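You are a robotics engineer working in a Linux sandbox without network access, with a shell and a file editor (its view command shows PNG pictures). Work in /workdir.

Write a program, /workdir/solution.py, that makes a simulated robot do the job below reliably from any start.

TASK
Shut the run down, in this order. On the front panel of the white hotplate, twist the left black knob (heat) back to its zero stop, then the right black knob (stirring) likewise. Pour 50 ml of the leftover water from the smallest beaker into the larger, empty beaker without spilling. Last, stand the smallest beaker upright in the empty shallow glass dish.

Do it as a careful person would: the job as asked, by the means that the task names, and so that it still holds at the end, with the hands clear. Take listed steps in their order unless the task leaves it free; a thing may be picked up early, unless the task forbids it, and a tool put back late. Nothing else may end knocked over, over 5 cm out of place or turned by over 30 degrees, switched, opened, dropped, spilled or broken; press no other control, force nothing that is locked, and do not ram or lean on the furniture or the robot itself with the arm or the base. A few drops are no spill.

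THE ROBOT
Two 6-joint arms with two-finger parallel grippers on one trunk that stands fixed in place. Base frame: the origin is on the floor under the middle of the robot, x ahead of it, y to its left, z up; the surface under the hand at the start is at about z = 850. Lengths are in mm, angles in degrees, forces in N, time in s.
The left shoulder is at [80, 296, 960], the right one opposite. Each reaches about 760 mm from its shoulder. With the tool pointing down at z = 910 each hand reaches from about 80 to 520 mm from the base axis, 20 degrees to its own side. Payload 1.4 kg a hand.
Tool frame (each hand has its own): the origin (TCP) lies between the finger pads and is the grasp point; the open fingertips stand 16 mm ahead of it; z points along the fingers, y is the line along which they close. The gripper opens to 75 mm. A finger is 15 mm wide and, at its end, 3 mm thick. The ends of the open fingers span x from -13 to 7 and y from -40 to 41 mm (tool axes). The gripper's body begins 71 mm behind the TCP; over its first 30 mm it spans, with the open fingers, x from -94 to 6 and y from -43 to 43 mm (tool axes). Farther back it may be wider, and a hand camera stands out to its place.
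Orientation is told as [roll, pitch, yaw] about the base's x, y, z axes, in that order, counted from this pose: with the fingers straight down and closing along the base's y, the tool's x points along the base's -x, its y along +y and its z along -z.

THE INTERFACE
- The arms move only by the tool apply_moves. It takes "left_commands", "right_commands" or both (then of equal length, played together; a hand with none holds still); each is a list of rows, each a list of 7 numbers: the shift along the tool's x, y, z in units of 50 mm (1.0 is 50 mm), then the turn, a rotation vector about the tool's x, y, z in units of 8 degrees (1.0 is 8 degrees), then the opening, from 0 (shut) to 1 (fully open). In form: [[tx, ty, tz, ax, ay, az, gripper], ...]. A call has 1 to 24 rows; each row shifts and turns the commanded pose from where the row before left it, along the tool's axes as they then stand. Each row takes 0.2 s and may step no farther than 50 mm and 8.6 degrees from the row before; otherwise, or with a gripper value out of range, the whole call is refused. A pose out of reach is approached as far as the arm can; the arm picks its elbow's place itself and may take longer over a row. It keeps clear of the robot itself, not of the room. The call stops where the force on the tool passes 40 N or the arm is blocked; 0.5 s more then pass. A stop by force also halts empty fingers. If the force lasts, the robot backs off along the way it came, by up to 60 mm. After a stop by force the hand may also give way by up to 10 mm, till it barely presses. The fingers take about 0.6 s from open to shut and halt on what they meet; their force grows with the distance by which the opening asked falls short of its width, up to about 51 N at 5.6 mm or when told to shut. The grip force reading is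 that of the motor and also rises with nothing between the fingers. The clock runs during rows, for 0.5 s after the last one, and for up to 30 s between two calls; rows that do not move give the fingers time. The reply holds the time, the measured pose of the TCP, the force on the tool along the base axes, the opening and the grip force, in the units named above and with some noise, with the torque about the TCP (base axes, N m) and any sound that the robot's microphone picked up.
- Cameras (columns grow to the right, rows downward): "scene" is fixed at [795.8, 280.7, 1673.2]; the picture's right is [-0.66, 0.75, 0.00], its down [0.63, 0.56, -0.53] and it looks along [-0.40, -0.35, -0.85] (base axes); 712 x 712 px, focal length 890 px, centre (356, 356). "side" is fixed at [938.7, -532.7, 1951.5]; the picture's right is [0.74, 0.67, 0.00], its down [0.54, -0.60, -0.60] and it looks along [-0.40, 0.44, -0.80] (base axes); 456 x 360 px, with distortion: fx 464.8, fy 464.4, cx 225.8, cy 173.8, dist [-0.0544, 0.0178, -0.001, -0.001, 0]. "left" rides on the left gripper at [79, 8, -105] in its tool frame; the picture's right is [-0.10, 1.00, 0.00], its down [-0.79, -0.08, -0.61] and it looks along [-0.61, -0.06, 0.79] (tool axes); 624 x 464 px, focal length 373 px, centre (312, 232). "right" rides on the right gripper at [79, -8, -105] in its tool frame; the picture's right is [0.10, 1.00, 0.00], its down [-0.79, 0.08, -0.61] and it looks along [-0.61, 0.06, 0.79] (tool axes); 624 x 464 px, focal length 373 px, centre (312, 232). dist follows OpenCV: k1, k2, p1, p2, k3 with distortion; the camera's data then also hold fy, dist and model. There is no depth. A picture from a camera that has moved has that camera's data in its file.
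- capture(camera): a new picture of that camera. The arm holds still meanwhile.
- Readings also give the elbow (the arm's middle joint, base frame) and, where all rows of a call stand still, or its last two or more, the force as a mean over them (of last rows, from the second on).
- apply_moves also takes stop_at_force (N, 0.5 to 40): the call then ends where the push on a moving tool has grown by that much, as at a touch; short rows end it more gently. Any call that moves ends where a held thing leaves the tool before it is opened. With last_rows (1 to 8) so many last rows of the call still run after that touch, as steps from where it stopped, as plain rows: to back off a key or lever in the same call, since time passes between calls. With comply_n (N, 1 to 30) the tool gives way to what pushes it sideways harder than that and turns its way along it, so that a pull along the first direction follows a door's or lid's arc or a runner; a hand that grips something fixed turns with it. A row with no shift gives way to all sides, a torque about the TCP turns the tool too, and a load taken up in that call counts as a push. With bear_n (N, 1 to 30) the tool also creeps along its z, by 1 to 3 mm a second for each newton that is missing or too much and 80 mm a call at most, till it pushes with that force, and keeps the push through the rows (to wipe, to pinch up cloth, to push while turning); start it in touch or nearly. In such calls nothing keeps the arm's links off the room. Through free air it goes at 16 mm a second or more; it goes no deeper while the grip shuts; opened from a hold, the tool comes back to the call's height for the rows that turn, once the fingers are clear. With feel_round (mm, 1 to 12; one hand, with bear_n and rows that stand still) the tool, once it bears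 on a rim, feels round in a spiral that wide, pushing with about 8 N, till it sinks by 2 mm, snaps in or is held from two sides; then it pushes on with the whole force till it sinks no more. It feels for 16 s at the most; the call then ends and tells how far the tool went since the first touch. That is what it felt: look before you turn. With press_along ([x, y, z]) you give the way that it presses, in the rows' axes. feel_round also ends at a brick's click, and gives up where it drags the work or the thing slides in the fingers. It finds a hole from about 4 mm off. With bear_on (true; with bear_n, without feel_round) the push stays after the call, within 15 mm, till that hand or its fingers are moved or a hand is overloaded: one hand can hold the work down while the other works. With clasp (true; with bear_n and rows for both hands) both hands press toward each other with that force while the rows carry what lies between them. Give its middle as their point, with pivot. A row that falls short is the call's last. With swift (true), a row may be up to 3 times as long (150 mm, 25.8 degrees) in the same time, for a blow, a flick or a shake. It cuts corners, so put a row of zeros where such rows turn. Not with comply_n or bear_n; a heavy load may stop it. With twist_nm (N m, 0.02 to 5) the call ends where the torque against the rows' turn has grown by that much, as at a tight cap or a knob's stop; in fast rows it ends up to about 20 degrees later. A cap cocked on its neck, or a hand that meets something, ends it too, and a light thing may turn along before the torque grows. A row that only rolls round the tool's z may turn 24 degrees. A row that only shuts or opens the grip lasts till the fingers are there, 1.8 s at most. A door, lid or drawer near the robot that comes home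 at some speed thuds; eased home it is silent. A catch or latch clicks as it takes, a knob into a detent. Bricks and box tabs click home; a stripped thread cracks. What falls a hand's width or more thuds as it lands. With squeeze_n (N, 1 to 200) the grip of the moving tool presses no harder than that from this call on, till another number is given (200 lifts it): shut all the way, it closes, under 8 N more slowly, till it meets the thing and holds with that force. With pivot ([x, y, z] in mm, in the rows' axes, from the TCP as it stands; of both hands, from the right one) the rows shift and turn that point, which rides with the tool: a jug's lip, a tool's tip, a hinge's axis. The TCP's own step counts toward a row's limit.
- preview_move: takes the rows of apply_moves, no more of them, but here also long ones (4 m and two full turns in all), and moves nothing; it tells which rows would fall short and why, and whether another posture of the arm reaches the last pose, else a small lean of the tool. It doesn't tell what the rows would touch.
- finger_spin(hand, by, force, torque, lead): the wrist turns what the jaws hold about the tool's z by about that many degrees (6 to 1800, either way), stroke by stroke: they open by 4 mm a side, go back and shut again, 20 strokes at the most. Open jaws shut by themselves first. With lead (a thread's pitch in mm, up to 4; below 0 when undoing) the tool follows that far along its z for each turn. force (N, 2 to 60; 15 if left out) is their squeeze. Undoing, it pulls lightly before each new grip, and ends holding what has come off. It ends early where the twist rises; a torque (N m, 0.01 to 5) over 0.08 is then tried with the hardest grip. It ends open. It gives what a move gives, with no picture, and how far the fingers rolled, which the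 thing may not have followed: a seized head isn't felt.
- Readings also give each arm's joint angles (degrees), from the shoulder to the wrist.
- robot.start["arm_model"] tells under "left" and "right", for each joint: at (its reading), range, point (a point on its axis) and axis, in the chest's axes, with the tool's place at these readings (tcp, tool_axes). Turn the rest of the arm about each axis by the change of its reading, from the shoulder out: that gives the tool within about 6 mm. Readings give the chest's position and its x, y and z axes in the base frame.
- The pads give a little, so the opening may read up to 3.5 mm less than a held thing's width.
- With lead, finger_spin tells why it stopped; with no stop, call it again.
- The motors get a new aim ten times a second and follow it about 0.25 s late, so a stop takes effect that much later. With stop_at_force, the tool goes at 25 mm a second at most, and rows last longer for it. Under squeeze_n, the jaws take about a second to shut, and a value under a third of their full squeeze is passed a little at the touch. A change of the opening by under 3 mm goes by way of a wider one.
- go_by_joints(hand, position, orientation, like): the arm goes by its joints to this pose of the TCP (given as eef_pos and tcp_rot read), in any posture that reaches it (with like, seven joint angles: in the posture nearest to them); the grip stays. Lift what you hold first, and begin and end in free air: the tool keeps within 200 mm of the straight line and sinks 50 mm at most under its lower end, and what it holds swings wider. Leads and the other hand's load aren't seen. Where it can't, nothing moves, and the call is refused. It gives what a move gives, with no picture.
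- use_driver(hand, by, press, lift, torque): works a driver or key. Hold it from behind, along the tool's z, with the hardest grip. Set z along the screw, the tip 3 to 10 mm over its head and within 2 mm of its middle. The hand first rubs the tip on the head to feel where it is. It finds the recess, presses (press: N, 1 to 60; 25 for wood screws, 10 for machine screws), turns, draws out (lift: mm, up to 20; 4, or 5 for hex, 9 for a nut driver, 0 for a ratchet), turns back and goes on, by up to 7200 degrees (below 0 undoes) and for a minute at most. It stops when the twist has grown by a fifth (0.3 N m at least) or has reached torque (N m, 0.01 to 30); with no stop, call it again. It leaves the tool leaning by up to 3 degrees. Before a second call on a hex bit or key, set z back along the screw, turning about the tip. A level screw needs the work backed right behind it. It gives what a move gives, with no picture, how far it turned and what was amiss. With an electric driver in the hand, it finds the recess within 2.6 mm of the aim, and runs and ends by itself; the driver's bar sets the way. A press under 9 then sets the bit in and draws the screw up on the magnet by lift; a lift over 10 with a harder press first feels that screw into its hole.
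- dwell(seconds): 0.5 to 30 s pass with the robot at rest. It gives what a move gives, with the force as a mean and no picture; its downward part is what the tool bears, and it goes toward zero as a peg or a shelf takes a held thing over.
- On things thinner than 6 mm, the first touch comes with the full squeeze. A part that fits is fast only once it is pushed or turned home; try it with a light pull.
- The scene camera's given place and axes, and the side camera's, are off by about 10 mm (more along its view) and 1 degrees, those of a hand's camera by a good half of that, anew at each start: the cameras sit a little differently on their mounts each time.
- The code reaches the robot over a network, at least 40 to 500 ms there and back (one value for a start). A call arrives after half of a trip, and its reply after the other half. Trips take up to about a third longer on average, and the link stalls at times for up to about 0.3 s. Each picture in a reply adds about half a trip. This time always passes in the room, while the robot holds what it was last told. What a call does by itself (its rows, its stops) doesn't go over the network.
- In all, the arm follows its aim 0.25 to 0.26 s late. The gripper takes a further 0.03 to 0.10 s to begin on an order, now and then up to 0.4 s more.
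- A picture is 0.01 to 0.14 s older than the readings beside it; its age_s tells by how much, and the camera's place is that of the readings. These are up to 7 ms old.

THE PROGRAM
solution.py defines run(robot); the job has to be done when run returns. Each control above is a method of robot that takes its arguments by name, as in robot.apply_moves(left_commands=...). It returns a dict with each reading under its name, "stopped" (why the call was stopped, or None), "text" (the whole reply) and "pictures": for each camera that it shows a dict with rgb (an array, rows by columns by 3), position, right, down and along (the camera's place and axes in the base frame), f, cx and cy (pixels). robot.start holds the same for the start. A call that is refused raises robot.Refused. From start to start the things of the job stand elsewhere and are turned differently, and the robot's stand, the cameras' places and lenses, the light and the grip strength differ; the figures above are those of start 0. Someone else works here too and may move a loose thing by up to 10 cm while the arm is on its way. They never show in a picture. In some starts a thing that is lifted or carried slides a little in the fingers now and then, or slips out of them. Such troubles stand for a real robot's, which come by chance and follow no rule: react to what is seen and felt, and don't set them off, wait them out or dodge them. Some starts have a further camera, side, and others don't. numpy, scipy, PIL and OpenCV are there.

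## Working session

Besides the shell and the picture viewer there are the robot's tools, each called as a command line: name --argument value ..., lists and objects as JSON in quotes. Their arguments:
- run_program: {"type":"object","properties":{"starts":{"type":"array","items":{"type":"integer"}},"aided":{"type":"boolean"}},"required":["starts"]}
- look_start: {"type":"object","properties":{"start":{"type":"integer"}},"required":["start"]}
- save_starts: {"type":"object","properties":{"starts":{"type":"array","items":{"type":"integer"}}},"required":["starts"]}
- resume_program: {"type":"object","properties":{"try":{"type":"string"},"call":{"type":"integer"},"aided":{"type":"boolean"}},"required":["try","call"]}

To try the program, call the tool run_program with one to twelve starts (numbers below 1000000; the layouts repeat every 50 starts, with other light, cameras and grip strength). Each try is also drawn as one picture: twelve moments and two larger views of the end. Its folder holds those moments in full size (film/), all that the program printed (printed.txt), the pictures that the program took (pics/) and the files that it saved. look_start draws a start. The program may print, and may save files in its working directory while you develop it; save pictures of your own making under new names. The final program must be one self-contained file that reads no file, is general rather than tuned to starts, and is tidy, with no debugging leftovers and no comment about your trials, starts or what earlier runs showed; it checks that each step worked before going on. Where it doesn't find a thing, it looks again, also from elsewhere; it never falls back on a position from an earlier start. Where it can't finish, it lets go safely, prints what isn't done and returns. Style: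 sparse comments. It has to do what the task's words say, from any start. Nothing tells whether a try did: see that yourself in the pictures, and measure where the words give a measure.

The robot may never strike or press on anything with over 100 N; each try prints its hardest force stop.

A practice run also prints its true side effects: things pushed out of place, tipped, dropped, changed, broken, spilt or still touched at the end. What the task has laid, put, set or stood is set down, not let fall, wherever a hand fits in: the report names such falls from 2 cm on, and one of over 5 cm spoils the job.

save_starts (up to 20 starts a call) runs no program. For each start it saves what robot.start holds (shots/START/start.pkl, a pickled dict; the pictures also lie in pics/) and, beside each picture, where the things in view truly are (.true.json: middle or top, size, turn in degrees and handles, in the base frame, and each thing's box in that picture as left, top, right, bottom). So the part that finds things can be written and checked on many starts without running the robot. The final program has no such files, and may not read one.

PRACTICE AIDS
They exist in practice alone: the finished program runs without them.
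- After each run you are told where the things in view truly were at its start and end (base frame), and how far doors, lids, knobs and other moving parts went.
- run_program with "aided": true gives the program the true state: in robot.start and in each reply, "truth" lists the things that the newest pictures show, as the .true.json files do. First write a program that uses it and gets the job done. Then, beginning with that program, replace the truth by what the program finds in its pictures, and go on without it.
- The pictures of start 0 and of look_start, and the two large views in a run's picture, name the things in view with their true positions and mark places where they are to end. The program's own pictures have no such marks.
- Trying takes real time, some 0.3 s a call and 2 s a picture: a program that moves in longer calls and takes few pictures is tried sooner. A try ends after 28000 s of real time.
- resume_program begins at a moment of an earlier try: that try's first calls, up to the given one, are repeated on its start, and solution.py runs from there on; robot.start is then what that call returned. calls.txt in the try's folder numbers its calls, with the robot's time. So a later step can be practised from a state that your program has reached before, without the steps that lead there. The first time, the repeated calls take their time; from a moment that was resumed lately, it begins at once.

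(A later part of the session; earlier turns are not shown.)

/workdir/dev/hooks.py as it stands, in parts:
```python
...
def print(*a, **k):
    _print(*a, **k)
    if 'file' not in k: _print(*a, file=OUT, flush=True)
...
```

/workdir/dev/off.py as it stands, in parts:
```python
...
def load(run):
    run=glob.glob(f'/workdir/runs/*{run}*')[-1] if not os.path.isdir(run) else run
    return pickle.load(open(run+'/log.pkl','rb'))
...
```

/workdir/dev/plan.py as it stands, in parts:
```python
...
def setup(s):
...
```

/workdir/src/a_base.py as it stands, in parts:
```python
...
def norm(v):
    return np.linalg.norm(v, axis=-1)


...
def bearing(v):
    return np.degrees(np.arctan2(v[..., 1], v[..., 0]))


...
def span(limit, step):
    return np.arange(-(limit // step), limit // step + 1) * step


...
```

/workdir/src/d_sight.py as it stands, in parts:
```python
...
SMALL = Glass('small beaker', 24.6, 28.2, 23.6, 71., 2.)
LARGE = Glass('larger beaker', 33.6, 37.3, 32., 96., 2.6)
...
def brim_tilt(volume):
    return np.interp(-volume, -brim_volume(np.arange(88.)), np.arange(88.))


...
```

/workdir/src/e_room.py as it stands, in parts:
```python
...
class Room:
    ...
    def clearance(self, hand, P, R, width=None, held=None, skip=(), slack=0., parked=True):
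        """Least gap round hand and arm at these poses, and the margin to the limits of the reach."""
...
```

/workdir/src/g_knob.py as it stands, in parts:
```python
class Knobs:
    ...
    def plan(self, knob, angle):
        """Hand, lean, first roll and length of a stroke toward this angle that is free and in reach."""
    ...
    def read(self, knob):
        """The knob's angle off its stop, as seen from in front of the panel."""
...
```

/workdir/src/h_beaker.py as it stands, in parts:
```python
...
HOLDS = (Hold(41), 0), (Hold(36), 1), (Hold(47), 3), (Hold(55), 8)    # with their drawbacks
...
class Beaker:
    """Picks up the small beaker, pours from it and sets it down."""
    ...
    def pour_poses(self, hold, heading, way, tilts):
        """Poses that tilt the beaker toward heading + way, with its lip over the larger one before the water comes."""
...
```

run_program --starts '[53,186,77,62,70,9,30,18]' --aided true

```text
start 53: the program ran to its end; ended at 246 s after 137 calls; force stops 0; side effects: none; picture: runs/017_start53/film.png
truly, at the start (base frame, mm): heat knob middle [614.0, 188.0, 922.0], turned to 90.0 degrees (shut 0.0, open 280.0); stirring speed knob middle [614.0, 142.0, 922.0], turned to 90.0 degrees (shut 0.0, open 280.0); small beaker middle [406.0, -36.0, 886.0], turned -168.0 degrees; medium beaker middle [455.0, -207.0, 898.0], turned -131.0 degrees; petri dish middle [418.0, 245.0, 857.0], turned -23.0 degrees; purge tube connector middle [682.0, 165.0, 1019.0], turned -90.0 degrees; hotplate stirrer middle [708.0, 165.0, 1051.0], turned -90.0 degrees; purge tube middle [715.0, 212.0, 1036.0]; cell stand middle [750.0, 168.0, 953.0], turned -90.0 degrees; vent tube connector middle [748.0, 202.0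, 1004.0], turned -90.0 degrees; vent tube middle [752.0, 248.0, 1028.0]; glass cell middle [761.0, 158.0, 988.0], turned -90.0 degrees; cell cap middle [748.0, 165.0, 1024.0], turned -90.0 degrees; rinse beaker middle [802.0, 300.0, 895.0], turned -108.0 degrees; paper strip middle [748.0, -318.0, 850.0], its own corners [[718.0, -46.0, 850.0], [719.0, -590.0, 850.0], [777.0, -590.0, 850.0], [776.0, -46.0, 850.0]], 100% lying open
truly, at the end (base frame, mm): heat knob middle [614.0, 188.0, 922.0], turned to 0.0 degrees (shut 0.0, open 280.0); stirring speed knob middle [614.0, 142.0, 922.0], turned to 0.2 degrees (shut 0.0, open 280.0); small beaker middle [410.0, 103.0, 886.0], turned -157.0 degrees; medium beaker middle [455.0, -207.0, 898.0], turned -131.0 degrees; petri dish middle [418.0, 245.0, 857.0], turned -23.0 degrees; purge tube connector middle [682.0, 165.0, 1019.0], turned -90.0 degrees; purge tube middle [715.0, 212.0, 1036.0]; hotplate stirrer middle [708.0, 165.0, 1051.0], turned -90.0 degrees; cell cap middle [748.0, 165.0, 1024.0], turned -90.0 degrees; vent tube connector middle [748.0, 202.0, 1004.0], turned -90.0 degrees; vent tube middle [752.0, 248.0, 1028.0]; glass cell middle [761.0, 158.0, 988.0], turned -90.0 degrees; cell stand middle [750.0, 168.0, 953.0], turned -90.0 degrees
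truly, parts that move: heat knob turns from 0 (shut) to 280 (open) degrees: 90 at the start, -0 to 90 on the way, 0 at the end; stirring speed knob turns from 0 (shut) to 280 (open) degrees: 90 at the start, -0 to 90 on the way, 0.2 at the end; boss head clamp slides from -40 (shut) to 60 (open) mm: -20 at the start, -20 to -20 on the way, -20 at the end; clamp thumb screw turns from 0 (shut) to 180 (open) degrees: 0 at the start, 0 to 0 on the way, 0 at the end
Stopped: the right hand has no free way. Not done: stand the beaker in the dish.

start 186: the program ran to its end; ended at 270 s after 162 calls; force stops 0; side effects: none; picture: runs/017_start186/film.png
truly, at the start (base frame, mm): heat knob middle [664.0, 138.0, 922.0], turned to 90.0 degrees (shut 0.0, open 280.0); stirring speed knob middle [664.0, 92.0, 922.0], turned to 90.0 degrees (shut 0.0, open 280.0); small beaker middle [579.0, 67.0, 886.0], turned -117.0 degrees; medium beaker middle [486.0, -186.0, 898.0], turned -124.0 degrees; petri dish middle [460.0, 54.0, 857.0], turned -14.0 degrees; red crocodile clip middle [621.0, -521.0, 855.0], turned 0.0 degrees; purge tube connector middle [732.0, 115.0, 1019.0], turned -90.0 degrees; hotplate stirrer middle [758.0, 115.0, 1051.0], turned -90.0 degrees; paper strip middle [798.0, -368.0, 850.0], its own corners [[768.0, -96.0, 850.0], [769.0, -640.0, 850.0], [827.0, -640.0, 850.0], [826.0, -96.0, 850.0]], 100% lying open; purge tube middle [765.0, 162.0, 1036.0]; cell stand middle [800.0, 118.0, 953.0], turned -90.0 degrees; glass cell middle [811.0, 108.0, 988.0], turned -90.0 degrees; cell cap middle [798.0, 115.0, 1024.0], turned -90.0 degrees
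truly, at the end (base frame, mm): heat knob middle [664.0, 138.0, 922.0], turned to 0.0 degrees (shut 0.0, open 280.0); stirring speed knob middle [664.0, 92.0, 922.0], turned to -0.0 degrees (shut 0.0, open 280.0); small beaker middle [456.0, 51.0, 890.0], turned -106.0 degrees; medium beaker middle [486.0, -186.0, 898.0], turned -124.0 degrees; petri dish middle [460.0, 54.0, 857.0], turned -14.0 degrees; purge tube connector middle [732.0, 115.0, 1019.0], turned -90.0 degrees; red crocodile clip middle [621.0, -521.0, 855.0], turned 0.0 degrees; purge tube middle [765.0, 162.0, 1036.0]
truly, parts that move: heat knob turns from 0 (shut) to 280 (open) degrees: 90 at the start, -0 to 90 on the way, 0 at the end; stirring speed knob turns from 0 (shut) to 280 (open) degrees: 90 at the start, -0 to 90 on the way, -0 at the end; boss head clamp slides from -40 (shut) to 60 (open) mm: -20 at the start, -20 to -20 on the way, -20 at the end; clamp thumb screw turns from 0 (shut) to 180 (open) degrees: 0 at the start, 0 to 0 on the way, 0 at the end
Done, with about 50 ml poured.

start 77: the program ran to its end; ended at 340 s after 206 calls; force stops 0; side effects: spilled 16 ml or g; something was spilt; picture: runs/017_start77/film.png
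truly, at the start (base frame, mm): heat knob middle [714.0, 238.0, 922.0], turned to 90.0 degrees (shut 0.0, open 280.0); stirring speed knob middle [714.0, 192.0, 922.0], turned to 90.0 degrees (shut 0.0, open 280.0); small beaker middle [631.0, 107.0, 886.0], turned 18.0 degrees; medium beaker middle [638.0, -50.0, 898.0], turned -110.0 degrees; petri dish middle [440.0, 116.0, 857.0], turned -116.0 degrees; red crocodile clip middle [671.0, -421.0, 855.0], turned 0.0 degrees; purge tube connector middle [782.0, 215.0, 1019.0], turned -90.0 degrees; hotplate stirrer middle [808.0, 215.0, 1051.0], turned -90.0 degrees; purge tube middle [815.0, 262.0, 1036.0]
truly, at the end (base frame, mm): heat knob middle [714.0, 238.0, 922.0], turned to 0.1 degrees (shut 0.0, open 280.0); stirring speed knob middle [714.0, 192.0, 922.0], turned to -0.0 degrees (shut 0.0, open 280.0); small beaker middle [440.0, 113.0, 890.0], turned 30.0 degrees; medium beaker middle [638.0, -50.0, 898.0], turned -110.0 degrees; petri dish middle [440.0, 116.0, 857.0], turned -116.0 degrees; red crocodile clip middle [671.0, -421.0, 855.0], turned 0.0 degrees
truly, parts that move: heat knob turns from 0 (shut) to 280 (open) degrees: 90 at the start, -0 to 90 on the way, 0.1 at the end; stirring speed knob turns from 0 (shut) to 280 (open) degrees: 90 at the start, -0 to 90 on the way, -0 at the end; boss head clamp slides from -40 (shut) to 60 (open) mm: -20 at the start, -20 to -20 on the way, -20 at the end; clamp thumb screw turns from 0 (shut) to 180 (open) degrees: 0 at the start, 0 to 0 on the way, 0 at the end
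Done, with about 52 ml poured.

start 62: the program ran to its end; ended at 297 s after 156 calls; force stops 0; side effects: none; picture: runs/017_start62/film.png
truly, at the start (base frame, mm): heat knob middle [664.0, 238.0, 922.0], turned to 90.0 degrees (shut 0.0, open 280.0); stirring speed knob middle [664.0, 192.0, 922.0], turned to 90.0 degrees (shut 0.0, open 280.0); small beaker middle [590.0, 171.0, 886.0], turned 39.0 degrees; medium beaker middle [481.0, -78.0, 898.0], turned -64.0 degrees; petri dish middle [418.0, 180.0, 857.0], turned -175.0 degrees; purge tube connector middle [732.0, 215.0, 1019.0], turned -90.0 degrees; hotplate stirrer middle [758.0, 215.0, 1051.0], turned -90.0 degrees; purge tube middle [765.0, 262.0, 1036.0]; paper strip middle [798.0, -268.0, 850.0], its own corners [[768.0, 4.0, 850.0], [769.0, -540.0, 850.0], [827.0, -540.0, 850.0], [826.0, 4.0, 850.0]], 100% lying open; cell stand middle [800.0, 218.0, 953.0], turned -90.0 degrees; vent tube connector middle [798.0, 252.0, 1004.0], turned -90.0 degrees; glass cell middle [811.0, 208.0, 988.0], turned -90.0 degrees; vent tube middle [802.0, 298.0, 1028.0]; red lead middle [695.0, -612.0, 852.0]; cell cap middle [798.0, 215.0, 1024.0], turned -90.0 degrees
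truly, at the end (base frame, mm): heat knob middle [664.0, 238.0, 922.0], turned to 0.0 degrees (shut 0.0, open 280.0); stirring speed knob middle [664.0, 192.0, 922.0], turned to -0.0 degrees (shut 0.0, open 280.0); small beaker middle [415.0, 182.0, 890.0], turned 49.0 degrees; medium beaker middle [481.0, -78.0, 898.0], turned -64.0 degrees; petri dish middle [418.0, 180.0, 857.0], turned -175.0 degrees; red crocodile clip middle [621.0, -421.0, 855.0], turned 0.0 degrees; purge tube connector middle [732.0, 215.0, 1019.0], turned -90.0 degrees
truly, parts that move: heat knob turns from 0 (shut) to 280 (open) degrees: 90 at the start, -0 to 90 on the way, 0 at the end; stirring speed knob turns from 0 (shut) to 280 (open) degrees: 90 at the start, -0 to 90 on the way, -0 at the end; boss head clamp slides from -40 (shut) to 60 (open) mm: -20 at the start, -20 to -20 on the way, -20 at the end; clamp thumb screw turns from 0 (shut) to 180 (open) degrees: 0 at the start, 0 to 0 on the way, 0 at the end
Done, with about 50 ml poured.

start 70: the program ran to its end; ended at 474 s after 271 calls; force stops 0; side effects: none; picture: runs/017_start70/film.png
truly, at the start (base frame, mm): heat knob middle [714.0, 188.0, 922.0], turned to 90.0 degrees (shut 0.0, open 280.0); stirring speed knob middle [714.0, 142.0, 922.0], turned to 90.0 degrees (shut 0.0, open 280.0); small beaker middle [617.0, 112.0, 886.0], turned 24.0 degrees; medium beaker middle [599.0, -110.0, 898.0], turned -52.0 degrees; petri dish middle [473.0, 210.0, 857.0], turned -132.0 degrees; purge tube connector middle [782.0, 165.0, 1019.0], turned -90.0 degrees; hotplate stirrer middle [808.0, 165.0, 1051.0], turned -90.0 degrees
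truly, at the end (base frame, mm): heat knob middle [714.0, 188.0, 922.0], turned to 0.0 degrees (shut 0.0, open 280.0); stirring speed knob middle [714.0, 142.0, 922.0], turned to -0.0 degrees (shut 0.0, open 280.0); small beaker middle [472.0, 209.0, 890.0], turned 31.0 degrees; medium beaker middle [599.0, -110.0, 898.0], turned -52.0 degrees; petri dish middle [474.0, 211.0, 857.0], turned -132.0 degrees; red crocodile clip middle [671.0, -471.0, 855.0], turned 0.0 degrees
truly, parts that move: heat knob turns from 0 (shut) to 280 (open) degrees: 90 at the start, -0 to 90 on the way, 0 at the end; stirring speed knob turns from 0 (shut) to 280 (open) degrees: 90 at the start, -0 to 90 on the way, -0 at the end; boss head clamp slides from -40 (shut) to 60 (open) mm: -20 at the start, -20 to -20 on the way, -20 at the end; clamp thumb screw turns from 0 (shut) to 180 (open) degrees: 0 at the start, 0 to 0 on the way, 0 at the end
Starting the step over: the beaker has slid in the fingers.
Starting the step over: the beaker has slid in the fingers.
Done, with about 49 ml poured.

start 9: the program ran to its end; ended at 452 s after 288 calls; force stops 0; side effects: none; picture: runs/017_start9/film.png
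truly, at the start (base frame, mm): heat knob middle [714.0, 188.0, 922.0], turned to 90.0 degrees (shut 0.0, open 280.0); stirring speed knob middle [714.0, 142.0, 922.0], turned to 90.0 degrees (shut 0.0, open 280.0); small beaker middle [525.0, -80.0, 886.0], turned 12.0 degrees; medium beaker middle [513.0, -177.0, 898.0], turned -78.0 degrees; petri dish middle [601.0, 151.0, 857.0], turned -36.0 degrees; purge tube connector middle [782.0, 165.0, 1019.0], turned -90.0 degrees; hotplate stirrer middle [808.0, 165.0, 1051.0], turned -90.0 degrees
truly, at the end (base frame, mm): heat knob middle [714.0, 188.0, 922.0], turned to 0.0 degrees (shut 0.0, open 280.0); stirring speed knob middle [714.0, 142.0, 922.0], turned to -0.0 degrees (shut 0.0, open 280.0); small beaker middle [602.0, 151.0, 890.0], turned 113.0 degrees; medium beaker middle [513.0, -177.0, 898.0], turned -78.0 degrees; petri dish middle [601.0, 151.0, 857.0], turned -36.0 degrees; red crocodile clip middle [671.0, -471.0, 855.0], turned 0.0 degrees
truly, parts that move: heat knob turns from 0 (shut) to 280 (open) degrees: 90 at the start, -0 to 90 on the way, 0 at the end; stirring speed knob turns from 0 (shut) to 280 (open) degrees: 90 at the start, -0 to 90 on the way, -0 at the end; boss head clamp slides from -40 (shut) to 60 (open) mm: -20 at the start, -20 to -20 on the way, -20 at the end; clamp thumb screw turns from 0 (shut) to 180 (open) degrees: 0 at the start, 0 to 0 on the way, 0 at the end
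Starting the step over: the hotplate does not show where it was.
Starting the step over: the hotplate does not show where it was.
Starting the step over: the hotplate does not show where it was.
Starting the step over: the beaker has slid in the fingers.
Starting the step over: the small beaker has been moved.
Done, with about 50 ml poured.

start 30: the program ran to its end; ended at 293 s after 142 calls; force stops 0; side effects: none; picture: runs/017_start30/film.png
truly, at the start (base frame, mm): heat knob middle [664.0, 138.0, 922.0], turned to 90.0 degrees (shut 0.0, open 280.0); stirring speed knob middle [664.0, 92.0, 922.0], turned to 90.0 degrees (shut 0.0, open 280.0); small beaker middle [481.0, -50.0, 886.0], turned 86.0 degrees; medium beaker middle [512.0, -187.0, 898.0], turned -11.0 degrees; petri dish middle [578.0, 89.0, 857.0], turned -175.0 degrees; red crocodile clip middle [621.0, -521.0, 855.0], turned 0.0 degrees; purge tube connector middle [732.0, 115.0, 1019.0], turned -90.0 degrees; hotplate stirrer middle [758.0, 115.0, 1051.0], turned -90.0 degrees; paper strip middle [798.0, -368.0, 850.0], its own corners [[768.0, -96.0, 850.0], [769.0, -640.0, 850.0], [827.0, -640.0, 850.0], [826.0, -96.0, 850.0]], 100% lying open; purge tube middle [765.0, 162.0, 1036.0]; cell stand middle [800.0, 118.0, 953.0], turned -90.0 degrees; vent tube connector middle [798.0, 152.0, 1004.0], turned -90.0 degrees; glass cell middle [811.0, 108.0, 988.0], turned -90.0 degrees; vent tube middle [802.0, 198.0, 1028.0]; cell cap middle [798.0, 115.0, 1024.0], turned -90.0 degrees
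truly, at the end (base frame, mm): heat knob middle [664.0, 138.0, 922.0], turned to 0.0 degrees (shut 0.0, open 280.0); stirring speed knob middle [664.0, 92.0, 922.0], turned to 0.3 degrees (shut 0.0, open 280.0); small beaker middle [584.0, 93.0, 890.0], turned 95.0 degrees; medium beaker middle [512.0, -187.0, 898.0], turned -11.0 degrees; petri dish middle [580.0, 92.0, 857.0], turned -175.0 degrees; purge tube connector middle [732.0, 115.0, 1019.0], turned -90.0 degrees; purge tube middle [765.0, 162.0, 1036.0]
truly, parts that move: heat knob turns from 0 (shut) to 280 (open) degrees: 90 at the start, -0 to 90 on the way, 0 at the end; stirring speed knob turns from 0 (shut) to 280 (open) degrees: 90 at the start, -0 to 90 on the way, 0.3 at the end; boss head clamp slides from -40 (shut) to 60 (open) mm: -20 at the start, -20 to -20 on the way, -20 at the end; clamp thumb screw turns from 0 (shut) to 180 (open) degrees: 0 at the start, 0 to 0 on the way, 0 at the end
Done, with about 49 ml poured.

start 18: the program ran to its end; ended at 370 s after 178 calls; force stops 0; side effects: none; picture: runs/017_start18/film.png
truly, at the start (base frame, mm): heat knob middle [664.0, 188.0, 922.0], turned to 90.0 degrees (shut 0.0, open 280.0); stirring speed knob middle [664.0, 142.0, 922.0], turned to 90.0 degrees (shut 0.0, open 280.0); small beaker middle [570.0, 131.0, 886.0], turned 37.0 degrees; medium beaker middle [472.0, -91.0, 898.0], turned -1.0 degrees; petri dish middle [420.0, 50.0, 857.0], turned 142.0 degrees; red crocodile clip middle [621.0, -471.0, 855.0], turned 0.0 degrees; purge tube connector middle [732.0, 165.0, 1019.0], turned -90.0 degrees; hotplate stirrer middle [758.0, 165.0, 1051.0], turned -90.0 degrees; paper strip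 middle [798.0, -318.0, 850.0], its own corners [[768.0, -46.0, 850.0], [769.0, -590.0, 850.0], [827.0, -590.0, 850.0], [826.0, -46.0, 850.0]], 100% lying open; purge tube middle [765.0, 212.0, 1036.0]; cell stand middle [800.0, 168.0, 953.0], turned -90.0 degrees; vent tube connector middle [798.0, 202.0, 1004.0], turned -90.0 degrees; vent tube middle [802.0, 248.0, 1028.0]; glass cell middle [811.0, 158.0, 988.0], turned -90.0 degrees; cell cap middle [798.0, 165.0, 1024.0], turned -90.0 degrees
truly, at the end (base frame, mm): heat knob middle [664.0, 188.0, 922.0], turned to 0.0 degrees (shut 0.0, open 280.0); stirring speed knob middle [664.0, 142.0, 922.0], turned to -0.0 degrees (shut 0.0, open 280.0); small beaker middle [417.0, 51.0, 890.0], turned 17.0 degrees; medium beaker middle [472.0, -91.0, 898.0], turned -1.0 degrees; petri dish middle [421.0, 50.0, 857.0], turned 141.0 degrees; red crocodile clip middle [621.0, -471.0, 855.0], turned 0.0 degrees; purge tube connector middle [732.0, 165.0, 1019.0], turned -90.0 degrees; purge tube middle [765.0, 212.0, 1036.0]
truly, parts that move: heat knob turns from 0 (shut) to 280 (open) degrees: 90 at the start, -0 to 90 on the way, 0 at the end; stirring speed knob turns from 0 (shut) to 280 (open) degrees: 90 at the start, -0 to 90 on the way, -0 at the end; boss head clamp slides from -40 (shut) to 60 (open) mm: -20 at the start, -20 to -20 on the way, -20 at the end; clamp thumb screw turns from 0 (shut) to 180 (open) degrees: 0 at the start, 0 to 0 on the way, 0 at the end
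Starting the step over: the dish does not show where it was.
Starting the step over: the dish does not show where it was.
Starting the step over: the dish does not show where it was.
Done, with about 51 ml poured.
```

```bash
cd /workdir; grep -n -E "pour |pick|relay|taker|Starting|Stopped|poured|level|tilt |MOVED|STOP|SOUND" runs/017_start77/trace.txt | cut -c1-200 | head -60
```

```text
211:  taker 22.46 right Hold(36.0,0,[  3.   0. -40.])
212:  pick 38.26 left Hold(47.0,0,[  3.   0. -40.]) -22.66
240:  TRUTH MOVED small beaker [631.0, 107.0, 886.0] [632.0, 110.0, 886.0] call 126
245:  hold Hold(47.1,0,[  3.8  -0.5 -39.4]) 0.60 centre [648.2 114.7 923.1] tilt 0.45 err [15.2  5.7  0.1] true tilt 0
247:  taker 22.46 right Hold(36.0,0,[  3.   0. -40.])
248:  relay 65.28 [590. 100.] -20.67
256:  hold Hold(47.1,0,[  3.3  -0.5 -39.1]) 0.56 centre [590.6  98.9 925.9] tilt 0.41 err [15.6  5.9  0.9] true tilt 0
273:  taker 22.46 right Hold(36.0,0,[  3.   0. -40.])
274:  pick 101.79 right Hold(36.0,0,[  3.   0. -40.]) 36.78
311:  hold Hold(35.8,0,[  0.5   0.  -40.5]) 0.42 centre [591.7 101.  924.3] tilt 0.17 err [15.7  8.   0.3] true tilt 0
312:  pour right 23.50 85
322:  hold Hold(35.8,0,[  0.   -0.5 -40.5]) 0.50 centre [ 613.7 -153.1 1024.3] tilt 0.96 err [15.7  5.9 -0.7] true tilt 1
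330:  hold Hold(35.8,0,[  0.   -0.5 -40.5]) 0.51 centre [ 679.3 -127.5  993.6] tilt 0.09 err [15.3  7.5 -0.4] true tilt 0
332:  level [(68.2, 0.68), (99.8, -0.11), (79.0, -0.12), (93.8, -0.13)]
334:  tilt 37.30 37.39
336:  hold Hold(35.8,0,[ -0.5  -0.5 -40.5]) 0.53 centre [ 663.2  -91.7 1015.8] tilt 37.43 err [14.2  7.3 -0.2] true tilt 38
339:  tilt 62.03 61.81
341:  hold Hold(35.8,0,[ -0.5  -0.5 -40.5]) 0.52 centre [663.6 -92.9 996.5] tilt 62.01 err [14.6  8.1  0.5] true tilt 62
344:  tilt 0 0.33
346:  hold Hold(35.8,0,[  0.5   0.  -40.5]) 0.45 centre [ 676.  -126.1  984.3] tilt 0.10 err [16.   6.9  0.3] true tilt 0
348:  level [(41.0, 0.69), (34.3, 0.18), (27.8, -0.1)]
349:  poured 27.20 -0.36
351:  tilt 37.30 37.14
353:  hold Hold(35.8,0,[  0.   -0.5 -40.5]) 0.50 centre [ 662.8  -93.6 1016.8] tilt 37.21 err [14.8  7.4  0.8] true tilt 37
356:  tilt 74.07 74.03
358:  hold Hold(35.8,0,[ -2.5  -0.5 -41.4]) 0.48 centre [660.6 -93.6 994.7] tilt 74.09 err [13.6  6.4  0.7] true tilt 74
361:  tilt 0 0.19
363:  hold Hold(35.8,0,[  0.5   0.  -40.5]) 0.44 centre [ 679.1 -125.6  983.1] tilt 0.34 err [18.1  7.4 -1.9] true tilt 0
365:  level [(16.4, 0.69), (23.7, -0.02)]
366:  poured 51.80 0.73
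380:  hold Hold(35.8,0,[ -1.5   0.  -40.8]) 0.37 centre [395.4  58.8 945.5] tilt 0.54 err [13.4  5.8 -0.5] true tilt 1
387:  hold Hold(35.8,0,[  0.5  -0.5 -40.5]) 0.41 centre [453.8 125.4 928.7] tilt 0.46 err [15.8  7.4 -0.3] true tilt 1
406:Done, with about 52 ml poured.
```

```bash
cd /workdir && tail -45 runs/017_start53/trace.txt | grep -v watch | cut -c1-200
```

```text
[49] scene
      c117 t208.2 right rows 8 p [362.8 -82.2 967.4] qerr [-0.1  0.2 -0.4  0.6 -0.3 -0.3] bias [-0.   0.4  0.2  0.1  0.1  0.1] F [-2.3 -3.1 -0.1] w 51.2
[50] scene
      c119 t211.3 right rows 11 p [406.2  82.8 961. ] qerr [ 0.   0.3  0.2  0.1 -0.1  0. ] bias [-0.1  0.5  0.   0.4 -0.  -0. ] F [-4.  -3.  -1.5] w 51.2
[51] scene
      c121 t213.7 right rows 7 p [406.9 164.2 953.6] qerr [ 0.   0.2  0.2  0.3 -0.1 -0.3] bias [-0.1  0.6  0.1  0.4 -0.  -0. ] F [-6.  -6.6 -2. ] w 51.2
[52] c122 t214 look right sure True score 56 jump [-0.7 -1.4 -2.2] [-0.8 -0.3 -0.4] tcp [407.2 162.6 949.6]
  hold Hold(36.0,0,[  0.4   0.  -40. ]) 0.43 centre [407.3 163.  945.1] tilt 0.61 err [ 7.3 -0.   0.1] true tilt 1
  track dish [425.5 243. ] c 0.52 seen 0.80 err [ 7.5 -2. ] TARGET
Stopped: the right hand has no free way. Not done: stand the beaker in the dish.
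  relay 64.91 [415. 100.] 48.41
[53] scene
      c124 t225.9 right rows 8 p [414.7 100.  926.4] qerr [ 0.1 -0.5  0.1 -0.   0.3  0.1] bias [-0.1  0.6  0.2  0.5 -0.1 -0.1] F [ 4.6  5.  -1.1] w 51.2
[54] c125 t226 look right sure True score 54 jump [ 0.5  0.3 -0.4] [ 0.  -0.   0.3] tcp [414.7 100.6 926.1]
  hold Hold(36.0,0,[ -0.6   0.  -40.3]) 0.42 centre [414.3 100.2 921.3] tilt 0.35 err [ 7.3 -1.8 -0.7] true tilt 0
  track dish [426. 242.] c 0.39 seen 0.69 err [ 8. -3.] 
[55] scene
      c127 t228.2 right rows 3 p [415.4 100.4 926.6] qerr [-0.  -0.5  0.1 -0.1 -0.1  0.2] bias [-0.   0.5  0.2  0.5  0.  -0.1] F [-0.3 -1.8 -3.7] w 51.2
      c128 t229.2 right rows 2 p [415.3 100.5 928.8] qerr [-0.1 -0.2 -0.   0.  -0.1  0.2] bias [-0.1  0.3  0.3  0.5  0.   0. ] F [ 2.8  1.9 -1.7] w 51.2
      c129 t232.5 right rows 13 p [415.1 102.6 893.9] qerr [-0.1  0.5  0.4 -0.4  0.2 -0.1] bias [-0.1  0.2  0.3  0.5 -0.   0.1] F [1.4 0.2 0. ] w 51.2
  down [-0.3  2.2  3.6] [1.4 0.2 0. ]
      c130 t234.2 right rows 5 p [418.1 101.  890.2] qerr [ 0.   0.5  0.5 -0.3 -0.5 -0.2] bias [-0.1  0.2  0.3  0.5 -0.   0.1] F [-0.2  0.2  0.9] w 51.2
  down [ 2.7  0.5 -0.1] [-0.2  0.2  0.9]
      c131 t235.0 right rows 1 p [417.8 100.5 888.9] qerr [-0.  -0.1 -0.2  0.1 -0.1  0. ] bias [-0.1  0.2  0.3  0.5 -0.   0.1] F [-4.4 -5.4  0.8] w 51.2
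      c132 t237.3 right rows 3 p [417.6 101.1 889.7] qerr [-0.  -0.  -0.1  0.1  0.1  0. ] bias [-0.1  0.2  0.3  0.5 -0.   0.1] F [ 0.4 -0.2  0.5] w 74.9
      c133 t239.3 right rows 7 p [381.5  55.7 902.6] qerr [ 0.3 -0.6 -0.2 -0.5 -0.3  0.1] bias [-0.1  0.2  0.3  0.5 -0.   0.1] F [ 2.9  4.9 -1.2] w 74.9
      c134 t241.4 right rows 7 p [362.7  41.1 944.7] qerr [-0.  -0.5 -0.1 -0.2  0.4  0. ] bias [ 0.  -0.   0.2  0.3 -0.1  0.2] F [ 2.2  2.  -0.6] w 74.9
[56] c135 t241 look right sure True score 77 jump [0.4 0.1 0.4] [ 0.2 -0.1 -0. ] tcp [363.1  41.2 945.6]
  track dish [426.  241.5] c 0.48 seen 1.00 err [ 8.  -3.5] 
  track small beaker [419.  102.5] c 0.51 seen 1.00 err [ 9.  -0.5] TARGET
[57] scene
      c137 t245.9 right rows 15 p [ 317.4 -299.1 1065.4] qerr [-0.4  0.8 -0.3 -0.3 -0.4 -0.2] bias [ 0.  -0.2  0.2  0.2  0.   0.2] F [-1.3  4.  -4.9] w 74.9
```

```bash
cd /workdir && sed -n 312,366p runs/017_start77/trace.txt | grep -v "watch" | cut -c1-210; ls runs/017_start77 runs/017_start77/film
```

```text
  pour right 23.50 85
[63] scene
      c158 t257.6 right rows 12 p [540.3 -50.7 971.6] qerr [ 0.1 -0.2  0.2 -0.2  0.1  0.1] bias [-0.1  0.1 -0.   0.1  0.  -0. ] F [ 6.8  4.5 -0.2] w 52.3
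[64] scene
      c160 t260.4 right rows 10 p [ 612.7 -154.7 1026.2] qerr [ 0.1  0.7 -0.3  0.  -0.1  0.1] bias [-0.1  0.1  0.1 -0.   0.1  0. ] F [-5.7 -0.7 -3.7] w 52.3
[65] c162 t262 look right sure True score 50 jump [1.  1.4 1.9] [ 0.5 -0.3  0.3] tcp [ 613.4 -152.7 1029.3]
  hold Hold(35.8,0,[  0.   -0.5 -40.5]) 0.50 centre [ 613.7 -153.1 1024.3] tilt 0.96 err [15.7  5.9 -0.7] true tilt 1
  track larger beaker [651.5 -43. ] c 0.44 seen 0.57 err [13.5  7. ] TARGET
      c163 t264.9 right rows 4 p [ 638.7 -142.6 1018.9] qerr [ 0.1  0.6 -0.5  0.3  0.1 -0.1] bias [-0.1  0.4 -0.   0.   0.   0.1] F [-12.1  -4.   -5.4] w 52.3
[66] scene
      c165 t267.1 right rows 6 p [ 679.4 -125.8  999.1] qerr [ 0.1 -0.   0.6 -0.3 -0.1 -0.1] bias [-0.   0.6 -0.3  0.1  0.1  0. ] F [-15.1  -4.7  -5.7] w 52.3
[67] c167 t269 look right sure True score 32 jump [-0.7 -0.3 -0.1] [ 0.   0.2 -0.4] tcp [ 679.1 -127.   998.6]
  hold Hold(35.8,0,[  0.   -0.5 -40.5]) 0.51 centre [ 679.3 -127.5  993.6] tilt 0.09 err [15.3  7.5 -0.4] true tilt 0
  track larger beaker [647.5 -46.5] c 0.33 seen 0.39 err [9.5 3.5] TARGET
  level [(68.2, 0.68), (99.8, -0.11), (79.0, -0.12), (93.8, -0.13)]
      c168 t273.5 right rows 16 p [ 661.9  -87.9 1019.7] qerr [-0.   0.3  0.3  0.1  0.1  0.3] bias [ 0.   0.6 -0.   0.   0.  -0. ] F [0.8 0.5 1. ] w 52.3
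  tilt 37.30 37.39
[68] c169 t274 look right sure True score 56 jump [ 0.5 -0.3 -0.3] [-0. -0. -0.] tcp [ 662.5  -88.3 1019.5]
  hold Hold(35.8,0,[ -0.5  -0.5 -40.5]) 0.53 centre [ 663.2  -91.7 1015.8] tilt 37.43 err [14.2  7.3 -0.2] true tilt 38
  track larger beaker [652. -42.] c 0.36 seen 0.56 err [14.  8.] 
      c170 t276.4 right rows 8 p [661.6 -88.3 996.9] qerr [ 0.   0.2  0.2 -0.4  0.2 -0.2] bias [-0.   0.7  0.1  0.   0.   0.1] F [0.5 0.2 0.5] w 52.3
  tilt 62.03 61.81
[69] c172 t279 look right sure True score 69 jump [ 1.  -0.3  1.4] [-0.2 -0.1  0.1] tcp [662.5 -88.4 998.4]
  hold Hold(35.8,0,[ -0.5  -0.5 -40.5]) 0.52 centre [663.6 -92.9 996.5] tilt 62.01 err [14.6  8.1  0.5] true tilt 62
  track larger beaker [653.  -40.5] c 0.41 seen 0.59 err [15.   9.5] 
      c173 t283.7 right rows 18 p [ 676.8 -128.4  990.3] qerr [ 0.  -0.2 -0.2  0.6 -0.1  0.2] bias [-0.   0.8  0.2 -0.1  0.1  0. ] F [2.8 2.1 1. ] w 52.3
  tilt 0 0.33
[70] c175 t287 look right sure True score 41 jump [-1.1  1.6 -0.2] [0.1 0.4 0.2] tcp [ 675.5 -126.3  989.4]
  hold Hold(35.8,0,[  0.5   0.  -40.5]) 0.45 centre [ 676.  -126.1  984.3] tilt 0.10 err [16.   6.9  0.3] true tilt 0
  track larger beaker [644.  -49.5] c 0.37 seen 0.42 err [6.  0.5] 
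  level [(41.0, 0.69), (34.3, 0.18), (27.8, -0.1)]
  poured 27.20 -0.36
      c176 t291.5 right rows 15 p [ 661.5  -88.5 1019.5] qerr [-0.1  0.3  0.1  0.2 -0.  -0.1] bias [-0.   0.7  0.1  0.1  0.1  0.1] F [-6.  -4.3 -2.4] w 52.3
  tilt 37.30 37.14
[71] c177 t292 look right sure True score 54 jump [-0.1 -1.3  0.8] [-0.  -0.1 -0.2] tcp [ 661.6  -90.4 1020.5]
  hold Hold(35.8,0,[  0.   -0.5 -40.5]) 0.50 centre [ 662.8  -93.6 1016.8] tilt 37.21 err [14.8  7.4  0.8] true tilt 37
  track larger beaker [653.  -41.5] c 0.47 seen 0.57 err [15.   8.5] 
      c178 t295.0 right rows 10 p [659.9 -86.8 995. ] qerr [ 0.   0.2  0.  -0.5 -0.1 -0.1] bias [-0.   0.9  0.1  0.2  0.1  0.1] F [3.  0.4 1.1] w 52.0
  tilt 74.07 74.03
[72] c180 t298 look right sure True score 47 jump [ 1.1 -0.5  0.2] [-0.  -0.2 -0. ] tcp [661.1 -87.3 995.6]
  hold Hold(35.8,0,[ -2.5  -0.5 -41.4]) 0.48 centre [660.6 -93.6 994.7] tilt 74.09 err [13.6  6.4  0.7] true tilt 74
  track larger beaker [651.  -42.5] c 0.33 seen 0.48 err [13.   7.5] 
      c181 t303.0 right rows 21 p [ 678.1 -128.5  990.6] qerr [ 0.1 -0.  -0.5  0.6  0.1  0.3] bias [-0.   1.   0.1  0.   0.   0. ] F [-10.   -1.9  -3.2] w 52.0
  tilt 0 0.19
[73] c183 t307 look right sure True score 38 jump [ 1.   1.6 -2.1] [0.4 0.3 0.5] tcp [ 678.6 -125.8  988.2]
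  hold Hold(35.8,0,[  0.5   0.  -40.5]) 0.44 centre [ 679.1 -125.6  983.1] tilt 0.34 err [18.1  7.4 -1.9] true tilt 0
  track larger beaker [651. -43.] c 0.36 seen 0.44 err [13.  7.] 
  level [(16.4, 0.69), (23.7, -0.02)]
  poured 51.80 0.73
runs/017_start77:
calls.txt
film
film.png
log.pkl
pics
printed.txt
solution.py
trace.txt

runs/017_start77/film:
00_0s.png
01_46s.png
02_58s.png
03_86s.png
04_107s.png
05_140s.png
06_170s.png
07_227s.png
08_258s.png
09_311s.png
10_317s.png
11_340s.png
```

View /workdir/runs/017_start77/film.png

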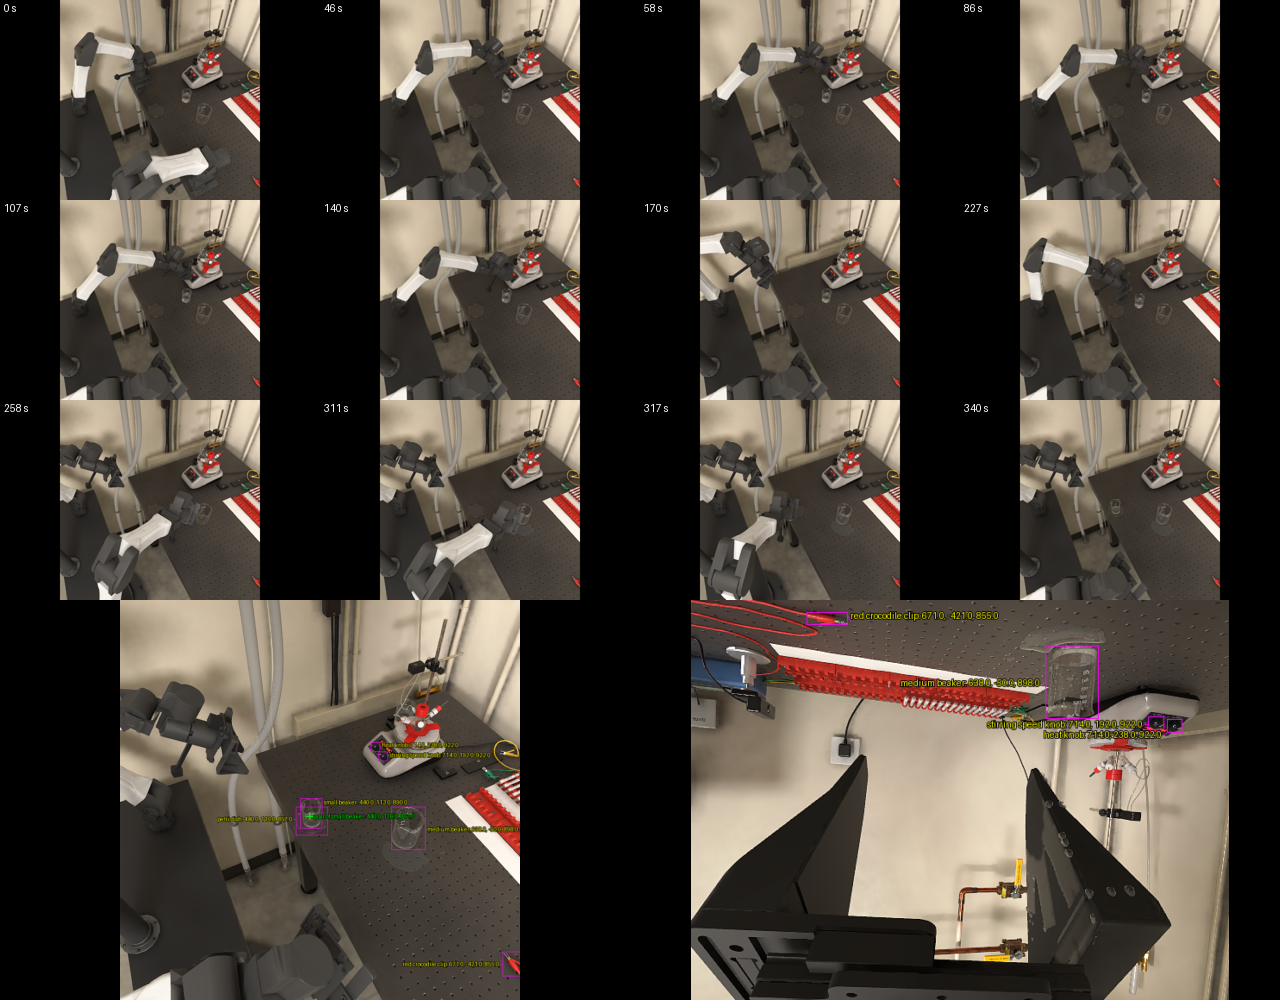

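```bash
cd /workdir && cat dev/plan4.py; cat start0/pics/000_left.json | head -c 600; python - <<'E'
import pickle
s=pickle.load(open('/workdir/shots/0/start.pkl','rb'))
print(s['arm_model']['right']['range'])
E
```

```text
exec(open('dev/plan.py').read().split("if __name__")[0])
for s in map(int,sys.argv[1:]) if sys.argv[1:] else range(40):
    t=time.time(); b=setup(s); B=Beaker(b); B.at_first=B.water=68; out=[]
    for h in b.hands:
        o=[]
        for H,_ in HOLDS[:3]:
            a=B.plan_stand(h,H,b.room.spot[SMALL]); c=B.plan_pour(h,H); e=B.plan_dish(h,H)
            o.append(' '.join('%3.0f'%x[0] if x[0]>-1e9 else '  -' for x in(a,c,e))+(f'({c[2]:3.0f})' if c[2] else '     '))
        out.append(h.name[0]+':'+' |'.join(o))
    print('%2d'%s,b.room.spot[LARGE].astype(int),*out,'%.1f'%(time.time()-t))
{"position": [308.9, 231.1, 992.1], "right": [0.0983, 0.9952, -0.0029], "down": [0.7885, -0.0762, 0.6103], "along": [0.6072, -0.0622, -0.7922], "f": 373.1, "cx": 312.0, "cy": 232.0, "age_s": 0.048}[[-148.0, 173.0], [-88.0, 118.0], [0.0, 0.0], [2.0, 175.0], [-88.0, 88.0], [2.0, 178.0], [-118.0, 118.0]]
```

```bash
cd /workdir && cat dev/plan.py | head -30; cat > dev/plan6.py <<'E'
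exec(open('dev/plan.py').read().split("if __name__")[0])
for s in map(int,sys.argv[1:]) if sys.argv[1:] else range(40):
    b=setup(s); B=Beaker(b); B.at_first=B.water=68; out=[]
    tilts=np.linspace(0,brim_tilt(18.)+5,7)
    for way0 in (35,45,55,65,75):
      bestm=(-99,)
      for h in b.hands:
        for H,_ in HOLDS[:2]:
          for way in (way0,-way0):
            for off in span(70,10.):
                heading=bearing(b.room.spot[LARGE]-h.kin.foot[:2])+off
                poses=B.pour_poses(H,heading,way,tilts)
                g0=b.room.clearance(h,*poses,54,None,[SMALL])[0].min()
                g,m=b.room.clearance(h,*poses,54,H,[SMALL,LARGE])
                if g0>6 and g.min()>3: bestm=max(bestm,(round(float(m.min()),0),h.name[0],H.dip,way,off,int(m.argmin())))
      out.append('%4.0f %s%d %3d/%3d@%d'%bestm if len(bestm)>1 else '   -   ')
    print('%2d'%s,b.room.spot[LARGE].astype(int),[int(norm(b.room.spot[LARGE]-h.kin.foot[:2])) for h in b.hands],*out,sep=' | ')
E
python dev/plan6.py
```

```text
exec(open('dev/off.py').read())
import json,types
def note(*a): pass
def setup(s):
    d=pickle.load(open(f'shots/{s}/start.pkl','rb')); T={}
    for f in glob.glob(f'shots/{s}/pics/*.true.json'):
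        for t in json.load(open(f))['things']: T.setdefault(t['name'],t)
    b=Bench(types.SimpleNamespace(start=d))
    for h in b.hands: h.q=h.solve(*PARK[h.name])[0]; h.width=75
    b.room.spot={g:np.array(T[n]['centre'][:2],float) for g,n in ((LARGE,'medium beaker'),(SMALL,'small beaker'),(DISH,'petri dish'))}
    b.room.panel=Panel(np.array(T['heat knob']['centre'])+[5,-23,-7.],0.)
    return b
if __name__=='__main__':
  for s in range(40):
    t=time.time()
    b=setup(s); K=Knobs(b); B=Beaker(b); B.at_first=B.water=80
    out=[]
    for k in KNOB_SIDE:
        try: h,lean,roll,l=K.plan(k,104); out.append(f'{h.name[0]} {lean:.0f}/{roll:.0f}/{l:.0f}')
        except Trouble: out.append('NONE')
    for h in b.hands:
        o=[]
        for dip in (36,41,55):
            H=Hold(dip); a=B.plan_stand(h,H,b.room.spot[SMALL]); c=B.plan_pour(h,H); e=B.plan_dish(h,H)
            o.append(' '.join('%3.0f'%x[0] if x[0]>-1e9 else '  -' for x in(a,c,e))+(f'({c[1]:4.0f},{c[2]:3.0f})' if dip==41 else ''))
        out.append(h.name[0]+':'+' |'.join(o))
    print('%2d'%s,*out,'%.1f'%(time.time()-t))
 0 | [ 529 -276] | [742, 469] |   36 r36  35/ 50@0 |   43 r41 -45/-40@3 |   46 r36  55/ 30@6 |   46 r41  65/ 30@6 |   44 r36  75/ 20@6
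 1 | [ 612 -279] | [800, 552] |    6 r36  35/ 50@3 |   18 r36  45/ 40@3 |   28 r36  55/ 30@3 |   37 r36  65/ 20@3 |   40 r36  75/ 10@6
 2 | [ 494 -251] | [701, 436] |   36 r36  35/ 50@0 |   45 r41  45/ 40@3 |   46 r36  55/ 30@6 |   45 r41  65/ 30@6 |   44 r36  75/ 20@6
 3 | [ 455 -207] | [642, 405] |   35 r36  35/ 50@0 |   44 r41  45/ 40@6 |   45 r36  55/ 30@6 |   44 r41  65/ 30@6 |   41 r41  75/ 20@6
 4 | [ 501 -197] | [664, 452] |   36 r36  35/ 50@0 |   45 r36  45/ 30@6 |   46 r36  55/ 30@6 |   46 r41  65/ 30@6 |   44 r36  75/ 20@6
 5 | [ 613 -159] | [718, 570] |   -2 r36  35/ 50@3 |   10 r36  45/ 40@3 |   21 r36  55/ 30@3 |   30 r36  65/ 20@3 |   37 r36  75/ 10@3
 6 | [ 594 -173] | [713, 548] |    7 r36  35/ 50@3 |   19 r36  45/ 40@3 |   30 r36  55/ 30@3 |   39 r36  65/ 20@3 |   40 r36  75/ 10@6
 7 | [ 512 -248] | [710, 455] |   36 r36  35/ 50@0 |   44 r41  45/ 40@3 |   46 r36  55/ 30@6 |   46 r41  65/ 30@6 |   44 r36  75/ 20@6
 8 | [ 613 -181] | [733, 565] |    0 r36  35/ 50@3 |   12 r36  45/ 40@3 |   23 r36  55/ 30@3 |   32 r36  65/ 20@3 |   39 r36  75/ 10@3
 9 | [ 513 -177] | [657, 469] |   36 r36  35/ 50@0 |   43 r41  45/ 40@3 |   46 r36  55/ 30@6 |   46 r41  65/ 30@6 |   44 r36  75/ 20@6
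10 | [ 450 -207] | [639, 401] |   35 r36  35/ 50@0 |   44 r41  45/ 40@6 |   45 r36  55/ 30@6 |   44 r41  65/ 30@6 |   40 r41  75/ 20@6
11 | [ 536 -228] | [710, 481] |   35 r36  35/ 50@0 |   42 r36  45/ 40@0 |   47 r36  55/ 30@6 |   45 r41  65/ 30@0 |   44 r41  75/ 20@6
12 | [481 -78] | [565, 475] |   36 r36  35/ 50@3 |   43 r36  45/ 30@6 |   47 r36  55/ 30@6 |   46 r41  65/ 30@6 |   44 r41  75/ 20@6
13 | [ 599 -244] | [765, 541] |   10 r36  35/ 50@3 |   22 r36  45/ 40@3 |   33 r36  55/ 30@3 |   42 r36  65/ 20@3 |   40 r36  75/ 10@6
14 | [ 621 -208] | [756, 568] |   -1 r36  35/ 50@3 |   11 r36  45/ 40@3 |   22 r36 -55/-30@3 |   31 r36 -65/-20@3 |   38 r36  75/ 10@3
15 | [513 -96] | [601, 496] |   29 r36  35/ 50@3 |   41 r36  45/ 40@3 |   47 r36  55/ 30@6 |   43 r36  65/ 30@6 |   44 r41  75/ 20@6
16 | [ 471 -155] | [613, 435] |   36 r36  35/ 50@0 |   45 r41  45/ 40@3 |   46 r36  55/ 30@6 |   45 r41  65/ 30@6 |   44 r36  75/ 20@6
17 | [484 -94] | [578, 471] |   36 r36  35/ 50@0 |   43 r36  45/ 30@6 |   46 r36  55/ 30@6 |   46 r41  65/ 30@6 |   44 r36  75/ 20@6
18 | [472 -91] | [567, 461] |   36 r36  35/ 50@0 |   44 r36  45/ 30@6 |   46 r36  55/ 30@6 |   46 r41  65/ 30@6 |   44 r36  75/ 20@6
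19 | [ 574 -264] | [763, 515] |   21 r36  35/ 50@3 |   33 r36  45/ 40@3 |   44 r36  55/ 30@3 |   43 r36  65/ 20@6 |   43 r36  75/ 20@6
20 | [ 599 -110] | [677, 571] |   -2 r36  35/ 50@3 |   10 r36  45/ 40@3 |   20 r36  55/ 30@3 |   29 r36  65/ 20@3 |   36 r36  75/ 10@3
21 | [ 556 -265] | [751, 497] |   29 r36  35/ 50@3 |   41 r36  45/ 40@3 |   47 r36  55/ 30@6 |   43 r36  65/ 30@6 |   44 r41  75/ 20@6
22 | [ 524 -194] | [678, 476] |   36 r36  35/ 50@3 |   43 r36  45/ 30@6 |   47 r36  55/ 30@6 |   46 r41  65/ 30@6 |   44 r41  75/ 20@6
23 | [ 536 -287] | [755, 476] |   36 r36  35/ 50@3 |   43 r36  45/ 30@6 |   47 r36  55/ 30@6 |   46 r41  65/ 30@6 |   44 r41  75/ 20@6
24 | [ 584 -215] | [734, 530] |   15 r36  35/ 50@3 |   27 r36  45/ 40@3 |   38 r36  55/ 30@3 |   44 r36  65/ 20@6 |   43 r36  75/ 20@0
25 | [ 431 -197] | [620, 384] |   36 r36  35/ 40@6 |   44 r41  45/ 40@6 |   44 r41  55/ 40@0 |   43 r41  65/ 30@6 |   37 r41  75/ 20@6
26 | [586 -41] | [626, 586] |   -9 r36  35/ 50@3 |    3 r36  45/ 40@3 |   14 r36  55/ 30@3 |   23 r36  65/ 20@3 |   30 r36  75/ 10@3
27 | [638 -50] | [675, 629] |  -28 r36  35/ 50@3 |  -16 r36  45/ 40@3 |   -5 r36  55/ 30@3 |    4 r36  65/ 20@3 |   11 r36  75/ 10@3
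28 | [ 513 -280] | [736, 453] |   36 r36  35/ 50@0 |   45 r36  45/ 30@6 |   46 r36  55/ 30@6 |   46 r41  65/ 30@6 |   44 r36  75/ 20@6
29 | [ 565 -127] | [661, 533] |   14 r36  35/ 50@3 |   26 r36  45/ 40@3 |   36 r36  55/ 30@3 |   44 r36  65/ 20@6 |   41 r36  75/ 20@0
30 | [ 512 -187] | [664, 466] |   36 r36  35/ 50@0 |   44 r36  45/ 30@6 |   46 r36  55/ 30@6 |   46 r41  65/ 30@6 |   44 r36  75/ 20@6
31 | [ 556 -139] | [662, 521] |   19 r36  35/ 50@3 |   31 r36  45/ 40@3 |   41 r36  55/ 30@3 |   43 r36  65/ 20@6 |   43 r36  75/ 20@6
32 | [ 598 -247] | [766, 540] |   11 r36  35/ 50@3 |   23 r36  45/ 40@3 |   34 r36  55/ 30@3 |   43 r36  65/ 20@3 |   40 r36  75/ 10@6
33 | [ 556 -144] | [665, 519] |   20 r36  35/ 50@3 |   31 r36  45/ 40@3 |   42 r36  55/ 30@3 |   43 r36  65/ 20@6 |   43 r36  75/ 20@6
34 | [ 489 -129] | [606, 461] |   36 r36  35/ 50@0 |   44 r36  45/ 30@6 |   46 r36  55/ 30@6 |   46 r41  65/ 30@6 |   44 r36  75/ 20@6
35 | [535 -99] | [620, 516] |   21 r36  35/ 50@3 |   33 r36  45/ 40@3 |   44 r36  55/ 30@3 |   43 r36  65/ 20@6 |   43 r36  75/ 20@6
36 | [ 486 -186] | [646, 441] |   36 r36  35/ 50@0 |   45 r36  45/ 30@6 |   46 r36  55/ 30@6 |   45 r41  65/ 30@6 |   45 r36  75/ 20@6
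37 | [ 518 -237] | [705, 462] |   36 r36  35/ 50@0 |   44 r36  45/ 30@6 |   46 r36  55/ 30@6 |   46 r41  65/ 30@6 |   44 r36  75/ 20@6
38 | [ 585 -168] | [703, 541] |   11 r36  35/ 50@3 |   22 r36  45/ 40@3 |   33 r36  55/ 30@3 |   42 r36  65/ 20@3 |   40 r36  75/ 10@6
39 | [ 594 -216] | [742, 540] |   11 r36  35/ 50@3 |   23 r36  45/ 40@3 |   34 r36  55/ 30@3 |   43 r36  65/ 20@3 |   40 r36  75/ 10@6
```

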